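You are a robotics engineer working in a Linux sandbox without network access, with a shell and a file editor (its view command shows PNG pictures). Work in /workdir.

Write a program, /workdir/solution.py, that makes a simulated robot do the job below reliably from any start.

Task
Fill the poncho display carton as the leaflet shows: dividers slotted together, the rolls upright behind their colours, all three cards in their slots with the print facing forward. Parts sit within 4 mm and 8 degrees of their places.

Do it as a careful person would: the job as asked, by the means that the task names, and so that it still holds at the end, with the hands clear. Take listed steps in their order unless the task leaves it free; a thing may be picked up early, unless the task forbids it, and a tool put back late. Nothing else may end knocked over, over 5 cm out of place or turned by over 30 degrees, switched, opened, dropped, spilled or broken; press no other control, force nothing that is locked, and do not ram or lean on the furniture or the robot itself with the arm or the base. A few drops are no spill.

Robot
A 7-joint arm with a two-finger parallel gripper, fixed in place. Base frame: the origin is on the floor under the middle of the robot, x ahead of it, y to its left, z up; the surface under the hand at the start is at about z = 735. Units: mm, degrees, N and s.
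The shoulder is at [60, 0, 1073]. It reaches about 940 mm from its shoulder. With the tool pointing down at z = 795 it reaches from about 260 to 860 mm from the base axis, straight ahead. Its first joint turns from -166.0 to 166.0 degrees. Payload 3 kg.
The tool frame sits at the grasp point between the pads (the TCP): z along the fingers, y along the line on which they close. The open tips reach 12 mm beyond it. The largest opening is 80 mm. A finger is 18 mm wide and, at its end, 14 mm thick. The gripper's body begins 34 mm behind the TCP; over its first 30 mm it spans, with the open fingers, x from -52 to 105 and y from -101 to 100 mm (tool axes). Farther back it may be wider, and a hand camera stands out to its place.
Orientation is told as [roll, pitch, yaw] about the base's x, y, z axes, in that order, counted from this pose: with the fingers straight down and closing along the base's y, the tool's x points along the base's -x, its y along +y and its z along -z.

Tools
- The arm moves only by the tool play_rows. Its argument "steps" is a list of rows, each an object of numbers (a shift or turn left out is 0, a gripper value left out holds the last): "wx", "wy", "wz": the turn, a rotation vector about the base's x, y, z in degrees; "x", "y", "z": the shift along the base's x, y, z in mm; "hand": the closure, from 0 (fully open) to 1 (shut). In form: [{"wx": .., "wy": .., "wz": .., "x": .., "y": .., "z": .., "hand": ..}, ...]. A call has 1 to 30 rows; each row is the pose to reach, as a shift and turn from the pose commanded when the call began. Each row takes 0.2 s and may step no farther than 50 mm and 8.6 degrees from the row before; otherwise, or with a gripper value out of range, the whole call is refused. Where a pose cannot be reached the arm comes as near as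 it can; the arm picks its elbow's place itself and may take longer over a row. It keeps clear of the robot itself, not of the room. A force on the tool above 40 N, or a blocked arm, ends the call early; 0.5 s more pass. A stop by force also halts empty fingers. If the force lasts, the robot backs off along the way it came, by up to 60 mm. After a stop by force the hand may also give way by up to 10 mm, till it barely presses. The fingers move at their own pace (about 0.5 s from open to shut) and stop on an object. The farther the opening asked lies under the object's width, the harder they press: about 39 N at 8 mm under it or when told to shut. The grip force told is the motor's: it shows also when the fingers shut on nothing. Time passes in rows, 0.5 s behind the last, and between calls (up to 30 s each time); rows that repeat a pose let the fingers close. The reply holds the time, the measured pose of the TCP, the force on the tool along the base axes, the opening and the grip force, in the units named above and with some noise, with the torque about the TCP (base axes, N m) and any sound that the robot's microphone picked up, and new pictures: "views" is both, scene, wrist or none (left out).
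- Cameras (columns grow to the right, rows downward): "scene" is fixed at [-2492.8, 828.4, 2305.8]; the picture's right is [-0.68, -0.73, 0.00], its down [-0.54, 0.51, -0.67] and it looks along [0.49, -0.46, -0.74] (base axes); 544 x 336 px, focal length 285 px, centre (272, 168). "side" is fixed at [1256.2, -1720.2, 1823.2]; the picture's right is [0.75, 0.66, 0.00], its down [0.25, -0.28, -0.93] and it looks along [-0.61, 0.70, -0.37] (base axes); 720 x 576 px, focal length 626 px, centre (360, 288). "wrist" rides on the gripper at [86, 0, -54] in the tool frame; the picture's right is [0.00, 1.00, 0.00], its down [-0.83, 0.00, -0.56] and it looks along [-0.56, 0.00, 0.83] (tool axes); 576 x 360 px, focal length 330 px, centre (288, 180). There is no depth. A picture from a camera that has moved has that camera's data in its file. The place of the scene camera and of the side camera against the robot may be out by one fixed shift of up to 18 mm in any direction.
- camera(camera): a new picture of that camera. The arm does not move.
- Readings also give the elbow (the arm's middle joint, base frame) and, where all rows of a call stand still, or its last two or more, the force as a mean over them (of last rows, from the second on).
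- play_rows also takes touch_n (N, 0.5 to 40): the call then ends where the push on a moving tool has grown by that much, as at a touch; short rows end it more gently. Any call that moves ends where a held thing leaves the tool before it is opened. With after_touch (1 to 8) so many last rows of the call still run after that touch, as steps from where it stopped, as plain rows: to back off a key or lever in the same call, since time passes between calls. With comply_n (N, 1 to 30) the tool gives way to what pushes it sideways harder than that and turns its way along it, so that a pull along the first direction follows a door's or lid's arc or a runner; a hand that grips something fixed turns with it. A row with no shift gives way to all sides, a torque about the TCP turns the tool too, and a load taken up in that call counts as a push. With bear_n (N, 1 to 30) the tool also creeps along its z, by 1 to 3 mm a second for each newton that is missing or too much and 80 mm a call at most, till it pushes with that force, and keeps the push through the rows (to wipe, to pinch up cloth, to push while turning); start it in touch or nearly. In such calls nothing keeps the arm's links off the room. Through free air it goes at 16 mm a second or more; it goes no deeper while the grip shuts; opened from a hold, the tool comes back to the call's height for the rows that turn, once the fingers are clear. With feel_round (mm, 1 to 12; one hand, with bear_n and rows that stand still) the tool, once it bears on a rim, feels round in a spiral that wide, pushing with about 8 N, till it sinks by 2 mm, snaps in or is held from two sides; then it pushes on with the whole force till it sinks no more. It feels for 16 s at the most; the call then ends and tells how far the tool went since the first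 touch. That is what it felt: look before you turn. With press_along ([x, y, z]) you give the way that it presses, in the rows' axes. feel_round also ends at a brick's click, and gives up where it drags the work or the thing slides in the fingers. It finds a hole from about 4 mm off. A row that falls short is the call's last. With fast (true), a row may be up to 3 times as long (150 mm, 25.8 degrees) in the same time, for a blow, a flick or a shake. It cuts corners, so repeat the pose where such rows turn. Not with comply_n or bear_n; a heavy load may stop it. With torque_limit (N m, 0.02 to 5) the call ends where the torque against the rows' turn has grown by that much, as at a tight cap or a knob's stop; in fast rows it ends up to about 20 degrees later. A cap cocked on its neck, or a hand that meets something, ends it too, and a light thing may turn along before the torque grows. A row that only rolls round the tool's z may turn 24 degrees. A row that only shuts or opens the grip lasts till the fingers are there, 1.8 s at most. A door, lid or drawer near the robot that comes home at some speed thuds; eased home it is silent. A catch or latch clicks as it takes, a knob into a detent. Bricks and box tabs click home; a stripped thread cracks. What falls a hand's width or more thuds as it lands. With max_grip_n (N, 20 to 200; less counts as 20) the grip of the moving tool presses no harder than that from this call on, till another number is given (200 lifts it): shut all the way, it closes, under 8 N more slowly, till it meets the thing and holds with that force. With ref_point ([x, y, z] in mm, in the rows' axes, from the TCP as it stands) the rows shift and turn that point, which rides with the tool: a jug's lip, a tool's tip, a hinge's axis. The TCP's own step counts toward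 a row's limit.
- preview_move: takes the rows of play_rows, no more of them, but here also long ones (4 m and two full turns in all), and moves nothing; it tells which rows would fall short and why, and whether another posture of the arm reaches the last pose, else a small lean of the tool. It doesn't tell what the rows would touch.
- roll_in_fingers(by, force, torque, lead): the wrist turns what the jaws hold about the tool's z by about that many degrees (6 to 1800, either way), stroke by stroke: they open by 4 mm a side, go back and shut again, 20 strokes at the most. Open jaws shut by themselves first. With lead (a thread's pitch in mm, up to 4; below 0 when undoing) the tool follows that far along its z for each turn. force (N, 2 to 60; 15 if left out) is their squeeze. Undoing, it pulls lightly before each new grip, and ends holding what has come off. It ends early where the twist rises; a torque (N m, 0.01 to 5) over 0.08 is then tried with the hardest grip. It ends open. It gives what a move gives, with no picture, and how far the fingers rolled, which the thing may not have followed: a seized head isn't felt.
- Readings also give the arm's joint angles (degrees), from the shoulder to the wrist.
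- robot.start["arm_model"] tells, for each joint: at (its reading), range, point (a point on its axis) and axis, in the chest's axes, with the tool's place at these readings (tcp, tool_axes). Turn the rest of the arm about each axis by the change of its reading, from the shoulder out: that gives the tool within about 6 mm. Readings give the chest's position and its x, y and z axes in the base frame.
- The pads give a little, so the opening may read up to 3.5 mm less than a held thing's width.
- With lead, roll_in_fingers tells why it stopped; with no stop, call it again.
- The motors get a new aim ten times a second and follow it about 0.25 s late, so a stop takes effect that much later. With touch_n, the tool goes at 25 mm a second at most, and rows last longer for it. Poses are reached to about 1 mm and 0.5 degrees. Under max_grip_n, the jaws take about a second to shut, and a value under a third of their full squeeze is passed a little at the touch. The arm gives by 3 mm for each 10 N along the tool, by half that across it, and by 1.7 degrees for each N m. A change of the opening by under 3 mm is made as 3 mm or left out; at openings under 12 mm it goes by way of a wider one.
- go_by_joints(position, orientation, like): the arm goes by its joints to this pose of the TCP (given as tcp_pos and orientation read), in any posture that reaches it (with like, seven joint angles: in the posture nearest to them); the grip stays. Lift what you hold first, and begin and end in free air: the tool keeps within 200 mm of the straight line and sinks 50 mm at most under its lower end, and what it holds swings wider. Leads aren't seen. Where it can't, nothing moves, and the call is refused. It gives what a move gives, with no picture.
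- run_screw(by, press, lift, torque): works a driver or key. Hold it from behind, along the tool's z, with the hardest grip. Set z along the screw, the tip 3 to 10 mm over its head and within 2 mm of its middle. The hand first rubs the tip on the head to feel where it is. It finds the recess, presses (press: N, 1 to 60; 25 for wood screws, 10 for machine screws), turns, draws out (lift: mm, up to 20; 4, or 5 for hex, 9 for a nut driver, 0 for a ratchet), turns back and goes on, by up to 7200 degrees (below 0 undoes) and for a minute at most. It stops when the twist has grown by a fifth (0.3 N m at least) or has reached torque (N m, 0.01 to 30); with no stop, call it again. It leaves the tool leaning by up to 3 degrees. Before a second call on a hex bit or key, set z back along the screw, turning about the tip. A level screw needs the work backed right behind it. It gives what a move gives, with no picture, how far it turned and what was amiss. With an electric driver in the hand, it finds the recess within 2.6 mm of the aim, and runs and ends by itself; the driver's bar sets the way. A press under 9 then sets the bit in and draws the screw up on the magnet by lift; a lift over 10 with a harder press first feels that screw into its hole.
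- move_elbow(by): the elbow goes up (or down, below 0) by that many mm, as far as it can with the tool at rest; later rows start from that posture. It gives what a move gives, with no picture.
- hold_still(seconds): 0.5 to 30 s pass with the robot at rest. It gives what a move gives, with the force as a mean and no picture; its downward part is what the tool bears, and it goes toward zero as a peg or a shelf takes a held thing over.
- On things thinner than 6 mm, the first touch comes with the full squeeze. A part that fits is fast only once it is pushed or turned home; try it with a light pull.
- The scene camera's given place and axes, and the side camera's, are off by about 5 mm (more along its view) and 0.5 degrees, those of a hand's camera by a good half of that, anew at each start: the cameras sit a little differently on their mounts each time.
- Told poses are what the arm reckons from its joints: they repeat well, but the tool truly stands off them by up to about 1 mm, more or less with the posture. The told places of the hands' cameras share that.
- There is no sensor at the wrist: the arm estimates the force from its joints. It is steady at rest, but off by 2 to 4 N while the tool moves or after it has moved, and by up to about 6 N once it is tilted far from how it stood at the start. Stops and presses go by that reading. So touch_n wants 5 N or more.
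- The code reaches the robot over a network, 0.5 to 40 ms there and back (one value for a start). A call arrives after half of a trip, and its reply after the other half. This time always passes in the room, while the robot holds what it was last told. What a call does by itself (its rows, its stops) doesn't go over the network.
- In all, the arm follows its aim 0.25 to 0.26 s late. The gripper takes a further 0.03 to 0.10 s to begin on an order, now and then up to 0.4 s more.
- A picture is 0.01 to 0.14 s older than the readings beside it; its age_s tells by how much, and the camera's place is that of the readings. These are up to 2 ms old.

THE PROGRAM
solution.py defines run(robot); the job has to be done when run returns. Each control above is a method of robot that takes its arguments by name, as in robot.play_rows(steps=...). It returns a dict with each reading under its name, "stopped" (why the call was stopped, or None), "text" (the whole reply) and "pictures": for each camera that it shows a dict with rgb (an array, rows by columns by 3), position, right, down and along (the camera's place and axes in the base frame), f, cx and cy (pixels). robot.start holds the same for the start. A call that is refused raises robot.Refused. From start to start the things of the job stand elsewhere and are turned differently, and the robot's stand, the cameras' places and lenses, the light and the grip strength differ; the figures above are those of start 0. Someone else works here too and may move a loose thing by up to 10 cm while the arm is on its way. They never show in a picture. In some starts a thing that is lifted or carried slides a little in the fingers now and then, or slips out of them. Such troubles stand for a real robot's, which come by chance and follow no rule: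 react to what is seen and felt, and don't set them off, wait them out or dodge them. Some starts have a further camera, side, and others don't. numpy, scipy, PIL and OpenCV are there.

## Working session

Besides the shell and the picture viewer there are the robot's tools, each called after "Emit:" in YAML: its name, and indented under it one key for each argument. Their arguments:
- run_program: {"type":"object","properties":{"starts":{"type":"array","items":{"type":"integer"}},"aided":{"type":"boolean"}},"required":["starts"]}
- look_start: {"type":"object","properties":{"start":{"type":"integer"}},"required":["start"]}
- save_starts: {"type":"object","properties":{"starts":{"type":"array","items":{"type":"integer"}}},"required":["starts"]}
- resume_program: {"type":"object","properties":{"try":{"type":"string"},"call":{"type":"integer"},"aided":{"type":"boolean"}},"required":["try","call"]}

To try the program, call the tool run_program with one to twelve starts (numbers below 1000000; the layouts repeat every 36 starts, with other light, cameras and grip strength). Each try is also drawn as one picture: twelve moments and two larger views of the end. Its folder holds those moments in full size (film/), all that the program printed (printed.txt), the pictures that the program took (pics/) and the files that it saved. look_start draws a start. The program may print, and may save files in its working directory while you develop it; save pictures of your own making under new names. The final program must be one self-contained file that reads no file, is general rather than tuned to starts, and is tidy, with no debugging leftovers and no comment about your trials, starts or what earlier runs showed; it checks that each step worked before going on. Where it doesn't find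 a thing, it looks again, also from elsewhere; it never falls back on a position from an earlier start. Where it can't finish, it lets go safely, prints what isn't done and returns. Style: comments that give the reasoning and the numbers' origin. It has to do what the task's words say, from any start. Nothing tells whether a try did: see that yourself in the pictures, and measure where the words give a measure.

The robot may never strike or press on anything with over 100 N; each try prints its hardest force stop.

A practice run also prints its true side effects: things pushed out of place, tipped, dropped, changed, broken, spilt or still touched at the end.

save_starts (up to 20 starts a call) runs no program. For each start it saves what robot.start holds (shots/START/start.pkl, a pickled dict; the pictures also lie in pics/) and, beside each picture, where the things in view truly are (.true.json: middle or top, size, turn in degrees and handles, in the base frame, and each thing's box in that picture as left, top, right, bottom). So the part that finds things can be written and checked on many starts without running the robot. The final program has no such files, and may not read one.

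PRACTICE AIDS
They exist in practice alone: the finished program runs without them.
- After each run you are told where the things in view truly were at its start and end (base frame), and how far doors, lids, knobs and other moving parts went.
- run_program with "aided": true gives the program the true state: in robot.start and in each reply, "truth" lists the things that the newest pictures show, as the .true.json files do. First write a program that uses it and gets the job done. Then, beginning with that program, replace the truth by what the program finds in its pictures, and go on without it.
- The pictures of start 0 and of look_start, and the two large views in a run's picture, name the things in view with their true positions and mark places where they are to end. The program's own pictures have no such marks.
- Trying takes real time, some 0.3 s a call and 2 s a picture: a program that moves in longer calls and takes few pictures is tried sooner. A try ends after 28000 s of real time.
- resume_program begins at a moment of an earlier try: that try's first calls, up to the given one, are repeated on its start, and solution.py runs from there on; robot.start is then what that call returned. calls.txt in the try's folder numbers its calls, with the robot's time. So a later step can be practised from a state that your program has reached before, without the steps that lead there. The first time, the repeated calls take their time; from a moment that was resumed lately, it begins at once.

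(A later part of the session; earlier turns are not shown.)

```bash
cd /workdir && ls && cat src/a_base.py
```

```text
__pycache__
dev
pics
runs
shots
solution.py
src
start0
from collections import namedtuple

import cv2
import numpy as np
from scipy.optimize import least_squares
from scipy.spatial.transform import Rotation

RIM = 63.0
TABLE_TO_MAT = 11.0
CAMERA_IN_TOOL = np.array([86.0, 0.0, -54.0])
CAMERA_TILT = 34.2
SHOULDER = np.array([60.0, 0.0, 1073.0])
STRETCH_LIMIT = 710.0
DOWN = np.diag([-1.0, 1.0, -1.0, 1.0])


class Trouble(Exception):
    """A step did not work out; the text says which."""


class Lost(Trouble):
    """The held thing has left the fingers."""


# ---------------------------------------------------------------- geometry

def pose(x=0.0, y=0.0, z=0.0, rx=0.0, ry=0.0, rz=0.0):
    """A 4 x 4 pose: turned about x, y, z in that order (degrees), then shifted."""
    T = np.eye(4)
    T[:3, :3] = Rotation.from_euler('xyz', [rx, ry, rz], degrees=True).as_matrix()
    T[:3, 3] = x, y, z
    return T


def apply(T, points):
    return np.asarray(points, float) @ T[:3, :3].T + T[:3, 3]


def inverse(T):
    return np.linalg.inv(T)


def unit(vector):
    return np.asarray(vector, float) / np.linalg.norm(vector)


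def wrap(angle, middle=0.0):
    return (angle - middle + 180.0) % 360.0 - 180.0 + middle


def heading(T):
    return np.degrees(np.arctan2(T[1, 0], T[0, 0]))


def raised(T, by):
    return pose(z=by) @ T


def difference(start, goal):
    """The shift and the rotation vector (degrees) from one pose to another."""
    return goal[:3, 3] - start[:3, 3], Rotation.from_matrix(goal[:3, :3] @ start[:3, :3].T).as_rotvec(degrees=True)


def between(start, goal, part):
    shift, turn = difference(start, goal)
    T = pose(*(start[:3, 3] + part * shift))
    T[:3, :3] = Rotation.from_rotvec(part * turn, degrees=True).as_matrix() @ start[:3, :3]
    return T


def nearest_on_path(path, T):
    options = []
    for start, goal in zip(path, path[1:]):
        way = goal[:3, 3] - start[:3, 3]
        options.append(between(start, goal, np.clip(way @ (T - start)[:3, 3] / (way @ way + 1e-9), 0, 1)))
    return min(options, key=lambda option: np.linalg.norm((option - T)[:3, 3]))


# ---------------------------------------------------------------- the arm

def wrist_of(tool):
    """How far the arm has to stretch for a tool pose, and the last joint's angle there."""
    to_shoulder = apply(inverse(tool), SHOULDER) + [0, 0, 210.4]
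    stretch = np.hypot(np.hypot(*to_shoulder[:2]) - 88.0, to_shoulder[2])
    return stretch, wrap(-np.degrees(np.arctan2(to_shoulder[1], to_shoulder[0])), -45.0)


def reachable(tool):
    stretch, last_joint = wrist_of(tool)
    return stretch <= STRETCH_LIMIT and -203.0 <= last_joint <= 115.0


def within_reach(tool):
    """The pose, drawn toward the shoulder on its level as far as it takes to reach it."""
    inward = unit([*(SHOULDER - tool[:3, 3])[:2], 0.0])
    for distance in range(0, 200, 5):
        nearer = pose(*(distance * inward)) @ tool
        if wrist_of(nearer)[0] <= STRETCH_LIMIT:
            break
    return nearer


def room_for(tool, opening, points):
    """The least distance between the hand and some points."""
    seen = apply(inverse(tool), points)
    seen[:, 1] = np.abs(seen[:, 1])
    pad = opening / 2
    boxes = (((-9, pad, -8), (9, pad + 15, 12)), ((-11, pad, -34), (11, pad + 24, -8)),
             ((-52, 0, -120), (33, 101, -34)), ((33, 0, -120), (105, 50, -38)))
    return min(np.linalg.norm(np.maximum(low - seen, seen - high).clip(0), axis=1).min() for low, high in boxes)


class Arm:
    """Moves the tool to poses given in the base frame and takes the wrist camera's pictures."""

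    def __init__(self, robot):
        self.robot = robot
        self.mount = np.eye(4)
        self.held_width = None
        self.note(robot.start)
        self.aim = self.tool

    def note(self, reply):
        self.reply = reply
        self.tool = pose(*reply['tcp_pos'], *reply['orientation']) @ DOWN
        self.opening = reply['gripper_width']
        self.stopped = reply.get('stopped')

    def check_hold(self):
        left = 'left the tool' in (self.stopped or '')
        if left:
            self.aim = self.tool
        if self.held_width is not None and (left or self.opening < 0.6 * self.held_width):
            self.held_width = None
            raise Lost('it slipped out of the fingers')

    def move(self, *path, step=40.0, opening=None, rest=0, **options):
        """Go through the poses in straight lines. False if the robot stopped on the way."""
        poses, last = [], self.aim
        for goal in path:
            shift, turn = difference(last, goal)
            count = int(max(np.linalg.norm(shift) / step, np.linalg.norm(turn) / 7.0)) + 1
            poses += [between(last, goal, part) for part in np.arange(1, count + 1) / count]
            last = goal
        poses += [last] * rest
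        for first in range(0, len(poses), 30):
            batch, rows = poses[first:first + 30], []
            for T in batch:
                values = np.concatenate(difference(self.aim, T)).tolist()
                rows.append(dict(zip(('x', 'y', 'z', 'wx', 'wy', 'wz'), values)))
                if opening is not None:
                    rows[-1]['hand'] = 1.0 - opening / 80.0
            self.note(self.robot.play_rows(steps=rows, **options))
            self.aim = nearest_on_path([self.aim] + batch, self.tool) if self.stopped else batch[-1]
            self.check_hold()
            if self.stopped:
                return False
        return True

    def swing(self, goal):
        """Go by the joints, through free air, into the posture with the elbow upright."""
        wrist = apply(goal, [0, 0, -210.4]) - SHOULDER
        like = [np.degrees(np.arctan2(wrist[1], wrist[0])), 20, 0, 110, 0, 55, wrist_of(goal)[1]]
        turn = Rotation.from_matrix((goal @ DOWN)[:3, :3]).as_euler('xyz', degrees=True)
        self.note(self.robot.go_by_joints(position=goal[:3, 3].tolist(), orientation=turn.tolist(),
                                          like=[float(angle) for angle in like]))
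        self.aim = self.tool if self.stopped else goal
        self.check_hold()
        return not self.stopped

    def set_jaws(self, opening, squeeze=200):
        """Open or shut at rest; such a row lasts until the fingers are there."""
        self.held_width = None
        if abs(self.opening - opening) > 1.0:
            self.move(rest=1, opening=opening, max_grip_n=squeeze)

    def grasp(self, width, squeeze):
        """Shut the jaws; True if they hold something of that width."""
        self.set_jaws(0, squeeze)
        if max(1.0, width - 4.0) < self.opening < width + 2.0:
            self.held_width = self.opening
        return self.held_width is not None

    def view(self):
        return View(self.reply['pictures']['wrist'], self.tool, self.mount)

    def look(self):
        self.move(rest=2, views='wrist')
        return self.view()


# ---------------------------------------------------------------- pictures

class View:
    """One wrist picture, with the camera's pose in the base frame."""

    def __init__(self, picture, tool, mount):
        self.rgb = np.asarray(picture['rgb'], np.float32)
        self.focal = picture['f']
        self.centre = np.array([picture['cx'], picture['cy']]) - 0.5
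        axes = np.array([picture['right'], picture['down'], picture['along']]).T
        self.told = pose(*apply(tool, CAMERA_IN_TOOL))
        self.told[:3, :3] = Rotation.from_matrix(axes).as_matrix()
        self.camera = self.told @ mount

    def project(self, points, camera=None):
        seen = apply(inverse(self.camera if camera is None else camera), points)
        return self.centre + self.focal * seen[..., :2] / np.maximum(seen[..., 2:], 1.0)

    def colours(self, points):
        """The colours at a grid of points; NaN outside the picture."""
        pixels = self.project(points).astype(np.float32)
        flat = pixels.reshape(-1, pixels.shape[-2], 2)
        found = cv2.remap(self.rgb, flat[..., 0], flat[..., 1], cv2.INTER_LINEAR,
                          borderMode=cv2.BORDER_CONSTANT, borderValue=(np.nan,) * 3)
        return found.reshape(*pixels.shape[:-1], 3)

    def plan(self, frame, half_x, half_y, pitch):
        """The picture as a map of the frame's x-y plane: rows along x, columns along y."""
        x, y = (np.arange(-round(half / pitch), round(half / pitch) + 1) * pitch for half in (half_x, half_y))
        grid = np.stack([*np.meshgrid(x, y, indexing='ij'), np.zeros((len(x), len(y)))], -1)
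        return self.colours(apply(frame, grid)), x, y

    def on_level(self, pixel, z):
        """Where the ray through a pixel meets the level z."""
        ray = self.camera[:3, :3] @ [*((np.asarray(pixel) - self.centre) / self.focal), 1.0]
        return self.camera[:3, 3] + ray * (z - self.camera[2, 3]) / ray[2]


def looking_at(target, yaw, distance, pitch=0.0):
    """The tool pose that has the target in the middle of the wrist picture."""
    tool = pose(rz=yaw) @ pose(ry=pitch) @ DOWN
    tilt = np.radians(CAMERA_TILT)
    spot = CAMERA_IN_TOOL + distance * np.array([-np.sin(tilt), 0.0, np.cos(tilt)])
    tool[:3, 3] = target - tool[:3, :3] @ spot
    return tool


def shifted(image, rows, columns):
    """image[r + rows, c + columns] at each place r, c; 0 beyond the border."""
    move = np.float32([[1, 0, -columns], [0, 1, -rows]])
    return cv2.warpAffine(image, move, image.shape[1::-1])


def fall_along(view, frame, spots, across, along, channel, search):
    """Where one colour channel falls most steeply across a line, near each of the spots.

    Gives the offsets along `across` (mm) and the falls (log ratio), 0 where none is seen.
    """
    offsets = np.arange(-search - 1.5, search + 1.55, 0.1)
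    grid = (spots[:, None, None] + np.linspace(-1, 1, 7)[:, None, None] * along + offsets[:, None] * across)
    level = view.colours(apply(frame, grid))[..., channel].mean(1)
    whole = np.isfinite(level).all(1)
    level = np.nan_to_num(level)
    slope = -np.gradient(cv2.GaussianBlur(level, (0, 1), 4.0, borderType=cv2.BORDER_REPLICATE), axis=1)
    best = 15 + slope[:, 15:-15].argmax(1)
    index = np.arange(len(spots))
    fall = np.log((level[index, best - 12] + 10) / (level[index, best + 12] + 10))
    inside = (best > 15) & (best < len(offsets) - 16)
    return offsets[best], np.where(whole & inside, fall, 0.0)


# ---------------------------------------------------------------- the carton

RED, GREEN, BLUE = 0, 1, 2
WHITE_EDGE = 82.0
LINER_EDGE = 111.3


def spot_carton(view, rim_z):
    """The best match of the rim's pattern in a picture: its score and the bench frame."""
    middle = view.on_level(view.centre, rim_z)
    best, pitch = (0.0, None), 2.0
    for yaw in range(0, 180, 2):
        frame = pose(*middle, rz=yaw)
        colours, x, y = view.plan(frame, 400, 400, pitch)
        level = np.log(colours + 10)
        blue, green = level[..., BLUE].copy(), level[..., GREEN] - level[..., RED]
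        score = np.inf
        for side in (-1, 1):
            white = np.clip(np.nan_to_num(blue - shifted(blue, 2 * side, 0)), -0.5, 0.5)
            white = cv2.dilate(cv2.blur(white, (105, 1)), np.ones((3, 1)))
            liner = np.clip(np.nan_to_num(green - shifted(green, 0, -2 * side)), -0.5, 0.5)
            liner = cv2.dilate(cv2.blur(liner, (1, 71)), np.ones((1, 3)))
            score = np.minimum(score, np.minimum(shifted(white, side * (WHITE_EDGE - 2) / pitch, 0),
                                                 shifted(liner, 0, side * (LINER_EDGE + 2) / pitch)))
        row, column = np.unravel_index(score.argmax(), score.shape)
        if score[row, column] > best[0]:
            bench = frame @ pose(x[row], y[column], -RIM)
            facing_away = bench[:2, 0] @ bench[:2, 3] > 0
            best = score[row, column], bench if facing_away else bench @ pose(rz=180)
    return best


def rim_marks(view, bench, search):
    """Pixels on the rim's four sharpest edges, each with its edge's point and direction."""
    marks = []
    for side in (-1, 1):
        edges = (([(side * WHITE_EDGE, v, RIM) for v in np.arange(-105, 106, 10)], (side, 0, 0), (0, 1, 0), BLUE),
                 ([(u, side * LINER_EDGE, RIM) for u in (-70, -60, -50, -40, -13, -4, 4, 13, 40, 50, 60, 70)],
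                  (0, side, 0), (1, 0, 0), RED))
        for spots, across, along, channel in edges:
            spots, across, along = np.array(spots, float), np.array(across), np.array(along)
            offset, fall = fall_along(view, bench, spots, across, 4.0 * along, channel, search)
            pixels = view.project(apply(bench, spots + offset[:, None] * across))
            marks += [(*pixel, *spot, *along) for pixel, spot in zip(pixels[fall > 0.25], spots[fall > 0.25])]
    return np.array(marks).reshape(-1, 8)


def mark_errors(view, camera, frame, marks):
    """How many pixels each mark lies beside its edge."""
    start = view.project(apply(frame, marks[:, 2:5]), camera)
    way = view.project(apply(frame, marks[:, 2:5] + marks[:, 5:]), camera) - start
    off = marks[:, :2] - start
    return (way[:, 0] * off[:, 1] - way[:, 1] * off[:, 0]) / np.linalg.norm(way, axis=1)


def fit_rim(view, bench, searches=(5.0, 2.0), free_height=False):
    """The bench frame that fits one picture of the rim, and how many marks agree with it.

    The count is that of the long or of the short edges, whichever is less.
    """
    for search in searches:
        marks = rim_marks(view, bench, search)
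        if len(marks) < 12:
            return bench, 0

        def moved(p):
            return bench @ pose(p[0], p[1], p[3] * free_height, rz=p[2])

        fit = least_squares(lambda p: np.r_[mark_errors(view, view.camera, moved(p), marks), 0.02 * p],
                            np.zeros(4), loss='soft_l1', f_scale=0.3)
        bench = moved(fit.x)
    return bench, int(marks[np.abs(fit.fun[:-4]) < 0.8, 5:7].sum(0).min())


def fit_mount(views, benches):
    """The camera's true place on its mount and the bench frame, from several views of the rim."""
    marks = [rim_marks(view, bench, 1.5) for view, bench in zip(views, benches)]

    def unpack(p):
        return pose(*p[:6]), benches[0] @ pose(*p[6:9], rz=p[9])

    def errors(p):
        mount, bench = unpack(p)
        return np.concatenate([mark_errors(view, view.told @ mount, bench, seen)
                               for view, seen in zip(views, marks)])

    fit = least_squares(errors, np.zeros(10), loss='soft_l1', f_scale=0.3)
    fit = least_squares(errors, fit.x, loss='cauchy', f_scale=0.4)
    return *unpack(fit.x), np.median(np.abs(fit.fun))
```

```bash
cd /workdir && cat src/b_find.py
```

```text
# ---------------------------------------------------------------- rolls

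ROLL_RADIUS, ROLL_HEIGHT, CAP_HEIGHT = 23.0, 100.0, 97.8
HUES = {'yellow': (47, 17), 'red': (357, 20), 'blue': (220, 30), 'green': (125, 45)}
Roll = namedtuple('Roll', 'colour place')


def colour_name(rgb):
    hue = cv2.cvtColor(np.float32([[rgb]]), cv2.COLOR_RGB2HSV)[0, 0, 0]
    return next((name for name, (middle, spread) in HUES.items() if abs(wrap(hue - middle)) < spread), None)


def find_rolls(view, ground, half_x, half_y):
    """The rolls that stand upright on the ground frame's x-y plane, told by their black caps."""
    frame = ground @ pose(z=CAP_HEIGHT)
    colours, x, y = view.plan(frame, half_x + 14, half_y + 14, 1.0)
    chroma = np.nan_to_num(np.ptp(colours, axis=2))
    angles = np.radians(np.arange(0, 360, 30))
    circle = np.c_[np.cos(angles), np.sin(angles)]
    ring = np.sort([shifted(chroma, *(10.0 * way)) for way in circle], axis=0)[2]
    score = cv2.blur((ring - cv2.blur(chroma, (5, 5))) / (ring + 30), (3, 3))
    rolls = []
    while score.max() > 0.3:
        row, column = np.unravel_index(score.argmax(), score.shape)
        cv2.circle(score, (int(column), int(row)), 15, 0, -1)
        middle = np.array([x[row], y[column], 0.0])
        spokes = np.c_[circle, np.zeros(len(circle))]
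        names = [colour_name(rgb) for rgb in np.nan_to_num(view.colours(apply(frame, middle + 10.0 * spokes)))]
        colour = max(HUES, key=names.count)
        if names.count(colour) < 10:
            continue
        radii = np.arange(1.5, 10.5, 0.1)
        for _ in range(2):
            level = np.nan_to_num(view.colours(apply(frame, middle + spokes[:, None] * radii[:, None])).max(2))
            half = (level[:, :5].mean(1) + level[:, -5:].mean(1)) / 2
            edge = radii[0] + 0.1 * (level < half[:, None]).sum(1)
            middle = middle + 2 * (edge[:, None] * spokes).mean(0)
        dark = level[:, 0].mean() < 0.7 * np.median(level[:, -1])
        if dark and 4.2 < edge.mean() < 7.5 and edge.std() < 1.0:
            rolls.append(Roll(colour, apply(ground, middle)))
    return rolls


# ---------------------------------------------------------------- dividers and cards

THICKNESS = 3.0


def corner_score(view, top, length, shifts, gap):
    """How clearly both top corners of an upright sheet show, for each shift (x, y, z) of it.

    The sheet lies along the frame's y with its top edge at the origin, and is seen from -x.
    Colours are compared `gap` mm to either side of its ends and of its top edge's far side.
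    """
    def contrast(points, across):
        spots = shifts[..., None, :] + points
        inner, outer = (np.log(view.colours(apply(top, spots + way * gap * np.array(across))) + 10)
                        for way in (-1, 1))
        return np.nan_to_num(np.abs(inner - outer).max(-1)).clip(0, 0.6).mean(-1)

    steps = np.arange(3.0, 19.0, 3.0)
    score = 1.0
    for side in (-1, 1):
        score = score * contrast([(-THICKNESS / 2, side * length / 2, -step) for step in steps], (0, side, 0))
        score = score * contrast([(THICKNESS / 2, side * (length / 2 - step), 0) for step in steps], (1, 0, 0))
    return score ** 0.25


def shift_grid(half_x, half_y, pitch):
    x, y = (np.arange(-half, half + pitch / 2, pitch) for half in (half_x, half_y))
    return np.stack([*np.meshgrid(x, y, indexing='ij'), np.zeros((len(x), len(y)))], -1)


def peak(grid, score):
    """The middle of the highest hill of a score over a grid, and its height."""
    top = np.unravel_index(score.argmax(), score.shape)
    weight = np.maximum(score - 0.8 * score[top], 0) * (np.linalg.norm(grid - grid[top], axis=-1) < 3.0) + 1e-12
    return (grid * weight[..., None]).sum((0, 1)) / weight.sum(), score[top]
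```

```bash
cd /workdir && cat src/c_job.py
```

```text
# ---------------------------------------------------------------- the job

Sheet = namedtuple('Sheet', 'name length height foot stand seat')
DIVIDERS = ([Sheet('long divider', 221, 56, 221, pose(43.1 * k), pose(u, 0, 4)) for k, u in enumerate((26.5, -26.5))]
            + [Sheet('short divider', 154, 56, 154, pose(43.1 * k), pose(0, v, 4, rz=-90))
               for k, v in enumerate((53, 0, -53), start=2)])
CARDS = [Sheet('header card', 220, 122, 154, pose(271), pose(84, 0, 33)),
         Sheet('ONE SIZE card', 52, 66, 46, pose(224, -55), pose(-84, -55, 33)),
         Sheet('NEW card', 52, 66, 46, pose(224, 55), pose(-84, 55, 33))]
Cell = namedtuple('Cell', 'name colour place')
CELLS = [Cell(f'{colour} roll', colour, (u, v, 4.0))
         for colour, v in zip(HUES, (79.5, 26.5, -26.5, -79.5)) for u in (53.0, 0.0, -53.0)]
ROLL_GRIP = 78.0
ROLL_OUTLINE = np.array([(radius * np.cos(angle), radius * np.sin(angle), z)
                         for radius, z in ((23, 45), (23, 60), (23, 74), (23, 87), (15, 96), (5, 100))
                         for angle in np.radians(np.arange(0, 360, 15))])
RIM_OUTLINE = np.array([(u, side * 115, RIM) for side in (-1, 1) for u in range(-90, 91, 10)]
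                       + [(side * 90, v, RIM) for side in (-1, 1) for v in range(-110, 111, 10)])
LEAFLET = np.array([(322 + 0.58 * z, v, z) for v in range(-485, -60, 15) for z in range(0, 200, 15)])
TRAVEL = 230.0


class Job:
    def __init__(self, robot):
        self.arm = Arm(robot)
        self.bench = None
        self.rack = None
        self.rolls = []
        self.filled = []
        self.travel = TRAVEL

    # ------------------------------------------------------------ getting about

    def at_travel_height(self, tool):
        return within_reach(raised(tool, max(0.0, self.bench[2, 3] + self.travel - tool[2, 3])))

    def move(self, *path, **options):
        if not self.arm.move(*path, **options):
            raise Trouble(f'the arm was {self.arm.stopped}')

    def go(self, tool):
        """Up, across and down to a pose in free air."""
        arm = self.arm
        if arm.aim[2, 3] < self.bench[2, 3] + self.travel - 15:
            self.move(self.at_travel_height(arm.aim))
        high = self.at_travel_height(tool)
        if not arm.swing(high):
            raise Trouble(f'the arm was {arm.stopped}')
        if tool[2, 3] < high[2, 3] - 1:
            self.move(tool)

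    def look_at(self, point, yaw, distance, pitch=0.0):
        self.go(looking_at(apply(self.bench, point), heading(self.bench) + yaw, distance, pitch))
        return self.arm.look()

    def obstacles(self, but=None):
        places = ([roll.place for roll in self.rolls if roll is not but]
                  + [apply(self.bench, cell.place) for cell in self.filled])
        return np.vstack([apply(self.rack, LEAFLET), apply(self.bench, RIM_OUTLINE)]
                         + [place + ROLL_OUTLINE for place in places])

    def let_go(self, opening):
        self.arm.set_jaws(opening)
        self.move(within_reach(raised(self.arm.aim, 35)), step=12)

    # ------------------------------------------------------------ the carton and the rack

    def find_carton(self):
        arm, rim_z = self.arm, 735.0 + TABLE_TO_MAT + RIM
        azimuth = np.degrees(np.arctan2(arm.tool[1, 3], arm.tool[0, 3]))
        view = arm.view()
        for turn in (0, 30, -30, 60, -60, None):
            bench, agree = fit_rim(view, spot_carton(view, rim_z)[1], free_height=True)
            log('spot', agree)
            if agree >= 16:
                self.bench = bench
                return
            if turn is not None:
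                arm.swing(looking_at(apply(pose(rz=azimuth + turn), [610, 0, rim_z]), azimuth + turn, 460, 10))
                view = arm.look()
        raise Trouble('the carton was not found')

    def calibrate(self):
        views, benches = [], []
        for point, yaw, distance, pitch in (((0, 0), -60, 280, 0), ((0, 90), 0, 300, 0), ((0, -90), 0, 300, 0),
                                            ((-110, 0), 90, 300, 0), ((50, 0), 90, 300, 0), ((0, 0), 90, 270, 30),
                                            ((0, 0), 180, 280, 0), ((0, 0), 180, 260, 20)):
            view = self.look_at((*point, RIM), yaw, distance, pitch)
            bench, agree = fit_rim(view, self.bench, (8.0, 3.0, 1.5), True)
            if agree >= 12:
                views.append(view)
                benches.append(bench)
        self.arm.mount, self.bench, error = fit_mount(views, benches)
        log('cal', len(views), error, self.arm.mount[:3, 3], self.bench[:3, 3], heading(self.bench))

    def follow_carton(self, view, guess, least):
        bench, agree = fit_rim(view, guess, (4.0, 1.5))
        e = inverse(self.bench) @ bench
        log('track', agree, e[:2, 3], heading(e))
        if agree >= least:
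            self.bench = bench
        return agree >= least

    def check_carton(self, yaw):
        for distance, pitch in ((300, 0), (400, 25)):
            view = self.look_at((0, 0, RIM), yaw, distance, pitch)
            if self.follow_carton(view, self.bench, 8):
                return
        for side in (0, 60, -60):
            view = self.look_at((0, side, RIM), yaw, 450, 25)
            if self.follow_carton(view, spot_carton(view, self.bench[2, 3] + RIM)[1], 8):
                log('CARTON MOVED')
                return self.check_carton(yaw)
        raise Trouble('the carton was not found')

    def find_rack(self):
        guess = self.bench @ pose(-155, 275)
        view = self.look_at((-40, 275, 56), 0, 330)
        grid = shift_grid(12, 12, 0.5)
        score = sum(corner_score(view, guess @ sheet.stand @ pose(z=sheet.height), sheet.length, grid, 1.0)
                    for sheet in DIVIDERS) / 5
        shift, clarity = peak(grid, score)
        self.rack = guess @ pose(*shift) @ pose(0.5)
        log('rack', shift, clarity)

    # ------------------------------------------------------------ dividers and cards

    def find_sheet(self, sheet):
        foot = self.rack @ sheet.stand
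        self.arm.set_jaws(80)
        for distance, pitch in ((260, 0), (300, 12)):
            view = self.look_at(apply(inverse(self.bench) @ foot, (0, 0, sheet.height)), 0, distance, pitch)
            grid = shift_grid(3 + sheet.height / 15, 25, 0.4)
            shift, clarity = peak(grid, corner_score(view, foot @ pose(z=sheet.height), sheet.length, grid, 1.0))
            log('sheet', sheet.name, shift, clarity)
            if clarity > 0.22:
                return foot @ pose(0, shift[1])
        log('SHEET GONE')
        for yaw in (0, 90):
            self.look_at((-40, 200, 0), yaw, 480, 20)
        raise Trouble(f'the {sheet.name} is not in its stand')

    def plan_grip(self, sheet, foot):
        """The grip nearest to the middle and to upright that reaches both the stand and the slot."""
        seat, obstacles = self.bench @ sheet.seat, self.obstacles()
        small = sheet.length < 100
        leans = (-3.5,) if sheet is DIVIDERS[-1] else (0.0, -2.5)
        options = [(tilt + shift / 3 - lean + (side < 0), tilt, shift, lean, side)
                   for tilt in range(0, 48, 3) for shift in range(0, sheet.length // 2 - 12, 6)
                   for lean in leans for side in (90, -90)]
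        for _, tilt, shift, lean, side in sorted(options):
            grip = pose(0, -shift, sheet.height - (8 if small else 12), rx=tilt) @ pose(rz=side) @ DOWN
            leaning = foot @ pose(ry=lean)
            tools = leaning @ grip, raised(seat @ grip, 24)
            if (all(reachable(raised(tool, up)) for tool in tools for up in (0, 25))
                    and all(room_for(tool, 3, obstacles) > 2 for tool in tools)):
                log('grip', sheet.name, tilt, side, lean, shift)
                return grip, leaning
        raise Trouble(f'the {sheet.name} is out of reach')

    def take_sheet(self, sheet, foot):
        arm = self.arm
        grip, foot = self.plan_grip(sheet, foot)
        tool = foot @ grip
        arm.set_jaws(18 + sheet.height / 5 if 'card' in sheet.name else 22)
        aside = pose(*(foot[:3, 0] * (-15 if sheet is DIVIDERS[-1] else 0)))
        above = tool @ pose(z=-38)
        self.go(within_reach(aside @ tool @ pose(z=-65)))
        self.move(aside @ above, above, tool, touch_n=8)
        if not arm.grasp(THICKNESS, 40):
            raise Trouble(f'the fingers missed the {sheet.name}')
        arm.look()
        shift, turn = difference(grip, inverse(foot) @ arm.tool)
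        grip = pose(0, *(grip[1:3, 3] + shift[1:]), rx=turn[0]) @ pose(*-grip[:3, 3]) @ grip
        self.travel = max(TRAVEL, sheet.height + 150)
        self.move(foot @ pose(z=16) @ inverse(foot) @ tool, step=6)
        self.move(within_reach(aside @ foot @ pose(z=40) @ inverse(foot) @ tool), step=15)
        return grip

    def over_slot(self, sheet, grip, height, along=0.0, across=0.0, tip=0.0):
        """The tool pose that has the sheet's leading corner so high over the rim, the other `tip` mm higher."""
        corner = pose(0, -sheet.foot / 2)
        return (self.bench @ sheet.seat @ pose(across, along, RIM - sheet.seat[2, 3] + height)
                @ corner @ pose(rx=np.degrees(tip / sheet.foot)) @ inverse(corner) @ grip)

    def enter_divider(self, sheet, grip):
        def at(*place, **more):
            return self.over_slot(sheet, grip, *place, **more)

        self.move(at(60), at(16, 3.0, tip=14))
        self.arm.look()
        entered = self.arm.move(at(-4, 3.0, tip=14), at(-4, -1.5, tip=14), at(-18, -0.6, tip=14), at(-25, -0.8),
                                step=3, touch_n=8)
        return (-0.8, 0.0) if entered else None

    def enter_card(self, sheet, grip):
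        arm, tip = self.arm, 4 + sheet.foot / 40

        def at(*place, **more):
            return self.over_slot(sheet, grip, *place, **more)

        self.go(at(90, across=25 * np.sign(sheet.seat[0, 3])))
        self.follow_carton(arm.look(), self.bench, 0)
        self.move(at(60), at(14, tip=tip))
        arm.look()
        for across in (0, 0.5, -0.5, 1.0, -1.0, 1.5, -1.5, 0.2, -0.2, 2.0, -2.0):
            entered = arm.move(at(4, 0, across, tip), at(-5, 0, across, tip), step=2, touch_n=6)
            corner = apply(inverse(self.bench @ sheet.seat) @ arm.tool @ inverse(grip), (0, -sheet.foot / 2, 0))
            log('entry', sheet.name, across, entered, corner + (0, sheet.foot / 2, -30))
            if entered:
                arm.look()
                return (0.0, across) if arm.move(at(-12, 0, across), step=2, touch_n=9) else None
            self.move(raised(arm.aim, 5))
        return None

    def level_on_mat(self, sheet, grip):
        """Stand the held sheet on the mat, which squares it up in the fingers and shows how far it has slid."""
        spot = self.rack @ pose(5, -275)
        self.go(raised(spot @ grip, 30))
        self.arm.move(raised(spot @ grip, -8), step=3, touch_n=12)
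        slid = (self.arm.tool - spot @ grip)[2, 3]
        log('levelled', slid)
        return raised(grip, slid)

    def insert_sheet(self, sheet, grip):
        """Lower the sheet into its slot; gives how far the hand stopped short of the seat."""
        arm = self.arm
        for attempt in range(4):
            if attempt:
                grip = self.level_on_mat(sheet, grip)
            self.check_carton(90 + heading(sheet.seat))
            place = self.enter_card(sheet, grip) if 'card' in sheet.name else self.enter_divider(sheet, grip)
            if place is not None:
                seated, obstacles = self.over_slot(sheet, grip, sheet.seat[2, 3] - RIM, *place), self.obstacles()
                lowest = next((up for up in range(-6, 24) if room_for(raised(seated, up), 14, obstacles) > 2), 24)
                touched = not arm.move(raised(seated, lowest), step=4, touch_n=9)
                short = (arm.tool - seated)[2, 3]
                log('seated', sheet.name, lowest, touched, short, arm.reply['contact_force'])
                arm.look()
                if short < max(lowest + 3, 12):
                    return short
            log('MISSED', sheet.name)
            arm.look()
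            self.move(self.over_slot(sheet, grip, 20), step=8)
        raise Trouble(f'the {sheet.name} does not go into its slot')

    def press_home(self, sheet):
        """Press on the sheet's top with the fingertips; gives how high it stands over its seat."""
        arm = self.arm
        touching = self.bench @ sheet.seat @ pose(z=sheet.height + 12) @ DOWN
        if 'short' in sheet.name:
            touching = self.bench @ sheet.seat @ pose(7, 0, sheet.height + 12, rz=90) @ DOWN
        arm.set_jaws(0, 20)
        self.go(within_reach(raised(touching, 32)))
        arm.move(raised(touching, 32), raised(touching, -5), step=3, touch_n=7)
        high = (arm.tool - touching)[2, 3]
        log('pressed', high)
        self.move(within_reach(raised(touching, 35)))
        return high

    def fit_sheet(self, sheet):
        short = self.insert_sheet(sheet, self.take_sheet(sheet, self.find_sheet(sheet)))
        self.let_go(14)
        self.travel = TRAVEL
        if short > 1.5 and self.press_home(sheet) > 3.0:
            log('NOT HOME', sheet.name)

    # ------------------------------------------------------------ rolls

    def survey_rolls(self):
        self.arm.set_jaws(80)
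        view = self.look_at((-30, -270, 100), 0, 350, 12)
        before = self.rolls
        self.rolls = [roll for roll in find_rolls(view, self.bench @ pose(-20, -250), 260, 260)
                      if not self.in_carton(roll.place)]
        log('rolls', len(self.rolls), 'filled', len(self.filled))

    def in_carton(self, place):
        u, v, _ = apply(inverse(self.bench), place)
        return abs(u) < 90 and abs(v) < 115

    def roll_grip(self, roll):
        """The most upright grip for a roll that is within reach and leaves the hand room."""
        obstacles = self.obstacles(but=roll)
        for lean in sorted(range(-36, 37, 4), key=abs):
            options = []
            for yaw in range(-135, 225, 15):
                tool = (pose(*roll.place, rz=heading(self.bench) + yaw)
                        @ pose(z=ROLL_GRIP + min(abs(lean) / 3, 5), ry=lean) @ DOWN)
                if reachable(tool) and reachable(raised(tool, 30)):
                    room = room_for(tool, 60, obstacles)
                    if room > 2:
                        options.append((min(room, 8) - abs(yaw - 45) / 90, yaw, tool))
            if options:
                return max(options)[2], lean
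        return None, None

    def take_roll(self, colour):
        """Pick up a roll of that colour. Gives the tool's pose against the roll's foot."""
        arm = self.arm
        options = [(roll, *self.roll_grip(roll)) for roll in self.rolls if roll.colour == colour]
        options = [option for option in options if option[1] is not None]
        if not options:
            log('ROLL GONE')
            for yaw in (0, 90):
                self.look_at((-40, -200, 0), yaw, 480, 20)
            raise Trouble(f'no {colour} roll stands within reach')
        roll, tool, lean = min(options, key=lambda option: (abs(option[2]), np.linalg.norm(option[0].place)))
        arm.set_jaws(60)
        self.go(within_reach(tool @ pose(z=-85)))
        near = [seen for seen in find_rolls(arm.look(), pose(*roll.place), 8, 8) if seen.colour == colour]
        if not near or np.linalg.norm(near[0].place - roll.place) > 4:
            log('ROLL MOVED', colour, roll.place)
            raise Trouble(f'the {colour} roll has been moved')
        log('roll', colour, lean, near[0].place - roll.place)
        tool = pose(*(near[0].place - roll.place)) @ tool
        self.move(tool @ pose(z=-42))
        self.move(tool, touch_n=8)
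        if not arm.grasp(2 * ROLL_RADIUS, 25):
            raise Trouble(f'the fingers missed the {colour} roll')
        self.rolls = [other for other in self.rolls if other is not roll]
        self.move(raised(tool, 30), step=15)
        return pose(*-near[0].place) @ tool, lean

    def set_roll_down(self, grip):
        """Stand the held roll on the freest spot of the mat that is near the robot."""
        obstacles = self.obstacles()
        spots = [apply(self.rack, (u, v, 0)) for u in range(20, 200, 20) for v in range(-640, -450, 20)]
        spot = max(spots, key=lambda spot: min(np.linalg.norm((obstacles - spot)[:, :2], axis=1).min(), 70)
                   + 5 * min(room_for(pose(*spot) @ grip, 60, obstacles), 10) - np.linalg.norm(spot) / 100)
        tool = pose(*spot) @ grip
        self.go(raised(tool, 25))
        self.arm.move(raised(tool, -6), step=5, touch_n=8)
        self.let_go(60)

    def fit_roll(self, cell):
        arm = self.arm
        grip, lean = self.take_roll(cell.colour)
        if lean:
            self.set_roll_down(grip)
            self.survey_rolls()
            return self.fit_roll(cell)
        for _ in range(3):
            self.check_carton(45)
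            seated = self.bench @ pose(*cell.place, rz=45) @ pose(z=ROLL_GRIP) @ DOWN
            self.move(raised(seated, 125), raised(seated, 78))
            arm.look()
            touched = not arm.move(raised(seated, -5), touch_n=9, step=6)
            short = (arm.tool - seated)[2, 3]
            log('placed', cell.colour, touched, short)
            if short < 20:
                self.let_go(54)
                self.filled.append(cell)
                return
            log('MISSED')
        raise Trouble(f'the {cell.name} does not go into its cell')

    # ------------------------------------------------------------ all of it

    def do(self):
        self.find_carton()
        self.calibrate()
        self.find_rack()
        self.survey_rolls()
        for part in DIVIDERS + CELLS + CARDS:
            for attempt in range(3):
                try:
                    self.fit_roll(part) if isinstance(part, Cell) else self.fit_sheet(part)
                    break
                except Trouble as trouble:
                    log('TROUBLE', part.name, trouble)
                    if self.arm.held_width:
                        raise
                    self.arm.look()
                    self.travel = TRAVEL
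                    self.let_go(60 if isinstance(part, Cell) else 22)
                    if isinstance(part, Cell):
                        self.survey_rolls()
            else:
                return
        self.arm.set_jaws(80)
        self.look_at((0, 0, RIM), 0, 330)
        self.look_at((0, 0, RIM), 90, 330, 25)


def run(robot):
    Job(robot).do()
```

```bash
cd /workdir && cat src/z_dev.py dev/build.sh dev/lib.py dev/m.py dev/sum.py dev/inhand.py; ls dev; ls tries | tail -20
```

```text
# ======== development wrapper ========
import pickle, sys, traceback
np.set_printoptions(precision=2, suppress=True, linewidth=200)
_LOG, _PICS, _N = [], [], [0]
def _fmt(a): return f'{a:.2f}' if isinstance(a, (float, np.floating)) else str(a)
def log(*a): _LOG.append('## ' + ' '.join(map(_fmt, a)))
class _Spy:
    def __init__(s, robot): s._r = robot; s.start = robot.start; s.Refused = robot.Refused
    def __getattr__(s, name):
        f = getattr(s._r, name)
        def call(**kw):
            r = f(**kw); _N[0] += 1
            who = '/'.join(fr.name for fr in traceback.extract_stack()[:-1] if fr.name not in ('run', 'do', '<module>', 'move') and fr.filename == __file__)[-60:]
            job = _JOB[0]; p = np.array(r.get('tcp_pos', [0, 0, 0]))
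            if job is not None and job.bench is not None: p = apply(inverse(job.bench), p)
            k = {a: b for a, b in kw.items() if a not in ('steps', 'position', 'orientation', 'like', 'views')}
            line = f"{_N[0]} t={r.get('time_s')} {who} {k or ''} p={p} F={r.get('contact_force')} w={r.get('gripper_width')} g={r.get('grip_force')} q3={r.get('joint angles', [0]*7)[2]}"
            if r.get('stopped'): line += ' STOP: ' + (r['stopped'][:17] + ' touch' if 'as much as was asked' in r['stopped'] else r['stopped'][:200])
            for l in r.get('text', '').split('\n'):
                if 'sound' in l.lower() or 'heard' in l.lower(): line += ' | ' + l
            if r.get('pictures', {}).get('wrist') is not None:
                q = r['pictures']['wrist']; line += f' PIC {len(_PICS)}'
                _PICS.append(dict(q, rgb=np.asarray(q['rgb'], np.uint8), name=who.replace('/look', '').split('/')[-1], who=who, call=_N[0], tool=pose(*r['tcp_pos'], *r['orientation']) @ DOWN,
                                  width=r['gripper_width'], mount=job.arm.mount, bench=job.bench, truth=r.get('truth')))
            _LOG.append(line)
            return r
        return call
_JOB = [None]
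_init = Job.__init__
def _init2(self, robot): _init(self, robot); _JOB[0] = self
Job.__init__ = _init2
_run = run
def run(robot):
    try: _run(_Spy(robot))
    except Exception: log(traceback.format_exc()); print(traceback.format_exc()[-120:])
    finally:
        open('log.txt', 'w').write('\n'.join(_LOG) + '\n')
        for p in _PICS: p['rgb'] = cv2.imencode('.png', p['rgb'])[1]
        pickle.dump(_PICS, open('pics.pkl', 'wb'))
#!/bin/bash
cd /workdir; cat src/a_base.py src/b_find.py src/c_job.py $1 src/z_dev.py > solution.py; python3 -m py_compile solution.py
import sys,pickle,json,time,glob; sys.path.insert(0,'src'); sys.path.insert(0,'dev')
import numpy as np,cv2
from mont import mont
np.set_printoptions(precision=2,suppress=True,linewidth=170)
def load(run): return pickle.load(open(f'runs/{run}/pics.pkl','rb'))
def load(run):
    P=pickle.load(open(f'runs/{run}/pics.pkl','rb'))
    for p in P:
        if p['rgb'].ndim<3: p['rgb']=cv2.imdecode(p['rgb'],1)
    return P
import sys; sys.path.insert(0,'dev')
from lib import *
# usage: m.py cols scale run:i,j,a-b [run:...]
ims=[];lab=[]
for a in sys.argv[3:]:
    run,idx=a.split(':'); P=load(run); I=[]
    for x in idx.split(','):
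        I+=list(range(int(x.split('-')[0]),int(x.split('-')[1])+1)) if '-' in x[1:] else [int(x)]
    for i in I:
        if i<len(P): ims.append(P[i]['rgb']); lab.append(f"{run.split('start')[1]}/{i} {P[i]['name']}")
mont(ims,int(sys.argv[1]),'/tmp/m.png',float(sys.argv[2]),labels=lab)
import sys,re,glob
# short summary of runs
for d in [x for a in sys.argv[1:] for x in sorted(glob.glob(f'/workdir/runs/{a}*'),key=lambda x:int(x.split('start')[1]))]:
    try: L=open(d+'/log.txt').read().split('\n')
    except Exception: print(d,'no log'); continue
    out=[]; last=''
    for l in L:
        if l.startswith('## '):
            w=l[3:].split()
            num=[float(x) for x in re.findall(r'-?\d+\.?\d*',l)]
            if w[0]=='cal': out.append(f'cal{w[1]}/{w[2]}')
            elif w[0]=='track':
                if num[0]<9 or max(map(abs,num[1:3]))>3: out.append(f'track({num[0]:.0f},{num[1]},{num[2]})')
            elif w[0]=='seated': out.append(f'{w[1][:3]}:{num[1]:.0f}')
            elif w[0]=='placed':
                if abs(num[0])>2: out.append(f'{w[1]}:{num[0]:.0f}')
            elif w[0]=='entry': out.append(f"{'+' if 'True' in l else 'x'}{num[1]:.1f}")
            elif w[0]=='pressed': out.append(f'p{num[0]:.1f}')
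            elif w[0]=='grip':
                if num[0] or num[3]: out.append(f'g{num[0]:.0f}/{num[1]:.0f}/{num[3]:.0f}')
            elif w[0]=='roll':
                if num[0]: out.append(f'lean{num[0]:.0f}')
            elif w[0]=='sheet':
                if num[-1]<0.3 or abs(num[1])>1: out.append(f'sheet({w[1]},{num[0]},{num[1]},{num[-1]})')
            elif w[0]=='rolls':
                if num[0]+num[1]!=12: out.append(l[3:])
            elif w[0] in ('rack','spot'): pass
            else: out.append(f'[{last}] '+l[3:90])
        elif re.match(r'\d+ t=',l):
            last=l.split()[0]
            if 'STOP' in l and 'touch' not in l.split('STOP')[1]: out.append(f"[{last} {l.split()[2].split('/',1)[-1]} {re.search(r'p=.*?]',l)[0]} w={re.search(r' w=(\S+)',l)[1]} {l.split('STOP: ')[1][:70]}]")
            elif '|' in l: out.append(f"[{last} {l.split('|',1)[1][:80]}]")
        elif l and not l.startswith(' '): out.append(l[:150])
    print(d.split('/')[-1],last,' '.join(out))
import sys; sys.path.insert(0,'dev')
from lib import *
exec(open('src/a_base.py').read())
# true pose of the held thing in the tool frame, for every picture with the jaws shut on something
for run in sys.argv[1:]:
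    P=load(run); print('==',run)
    for i,p in enumerate(P):
        if not p.get('truth'): continue
        th=p['truth'] if isinstance(p['truth'],list) else p['truth'].get('things')
        if not (1<p['width']<5 or 40<p['width']<48): continue
        c=[(np.linalg.norm(apply(inverse(p['tool']),t['centre'])-[0,0,28]),t) for t in th]
        if not c: continue
        d,t=min(c,key=lambda a:a[0])
        if d<60 and (('roll' in t['name'])==(p['width']>10)): print(i,p['name'][:12],t['name'][:12],apply(inverse(p['tool']),t['centre']).round(0),'tilt',t['tilt'],end=' | ' if p['name']!='take_sheet' and p['name']!='take_roll' else ' |* ')
    print()
base.py
build.sh
cal0.py
calx.py
inhand.py
kin.py
layouts.py
lib.py
m.py
mont.py
ortho.py
sum.pyls: cannot access 'tries': No such file or directory
```

```bash
cd /workdir && python3 dev/sum.py 013; ls runs | tail -8
```

```text
013_start3 465 cal8/0.21 lon:-1 [62] MISSED long divider [68] levelled 20.50 lon:0 sho:-0 sho:-0 sho:7 p0.6 [197 check_carton/look_at/go p=[  24.32 -279.53  112.3 ] w=0.0 stopped in row 1: the held thing left the tool; the commanded pose is ] [197] TROUBLE yellow roll it slipped out of the fingers sheet(header,-6.5,-7.68,0.33) g9/90/0 track(2,0.44,0.22) x0.6 x0.6 +-0.5 [401] MISSED header card [407] levelled -0.10 track(2,0.05,0.58) +0.1 [419] MISSED header card [425] levelled -0.20 track(3,0.49,0.38) x0.4 x1.2 x0.1 x1.9 +-0.8 [445] MISSED header card [451] levelled -0.40 track(2,0.44,0.0) +-0.6 [463] MISSED header card [465] TROUBLE header card the header card does not go into its slot [465] Traceback (most recent call last): <run_path>.Trouble: the header card does not go into its slot
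013_start7 351 cal8/0.15 lon:0 lon:-0 sho:-0 sho:-0 sho:-0 [325] ROLL MOVED green [840.61 338.11 746.35] [325] TROUBLE green roll the green roll has been moved [335] ROLL MOVED green [840.29 338.23 746.35] [335] TROUBLE green roll the green roll has been moved [345] ROLL MOVED green [840.27 338.47 746.35] [345] TROUBLE green roll the green roll has been moved
013_start13 425 cal8/0.21 lon:-0 lon:-0 sho:-0 sho:-0 sho:-0 sheet(header,-5.15,-4.21,0.53) g15/90/30 track(0,0.36,-0.0) +-0.5 hea:19 [363] MISSED header card [369] levelled 0.77 track(0,0.14,0.0) +0.2 hea:18 [383] MISSED header card [389] levelled 1.30 track(0,0.06,-0.0) +-0.2 hea:17 [403] MISSED header card [409] levelled 0.60 track(1,0.18,3.9) +0.1 hea:15 [423] MISSED header card [425] TROUBLE header card the header card does not go into its slot [425] Traceback (most recent call last): <run_path>.Trouble: the header card does not go into its slot
013_start16 389 cal8/0.23 lon:-0 lon:-0 sho:-0 sho:-0 sho:-0 lean-12 lean-4 [363] ROLL MOVED green [879.82 293.87 746.19] [363] TROUBLE green roll the green roll has been moved [373] ROLL MOVED green [879.82 293.7  746.19] [373] TROUBLE green roll the green roll has been moved [383] ROLL MOVED green [880.4  293.94 746.19] [383] TROUBLE green roll the green roll has been moved
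013_start19 368 cal8/0.18 lon:-0 lon:0 sho:-0 sho:0 sho:-0 lean-12 g24/-90/96 [368] Traceback (most recent call last): Refused: it found no way there; nothing moved
013_start35 443 cal8/0.16 lon:0 lon:-0 sho:0 sho:-0 sho:-0 sheet(header,2.33,-2.0,0.4) g12/90/0 track(0,0.15,-1.61) +-0.6 hea:1 +0.2 ONE:14 p0.1 g12/90/0 track(3,-0.93,0.56) +0.4 NEW:22 p0.2
012_start5
012_start6
013_start13
013_start16
013_start19
013_start3
013_start35
013_start7
```

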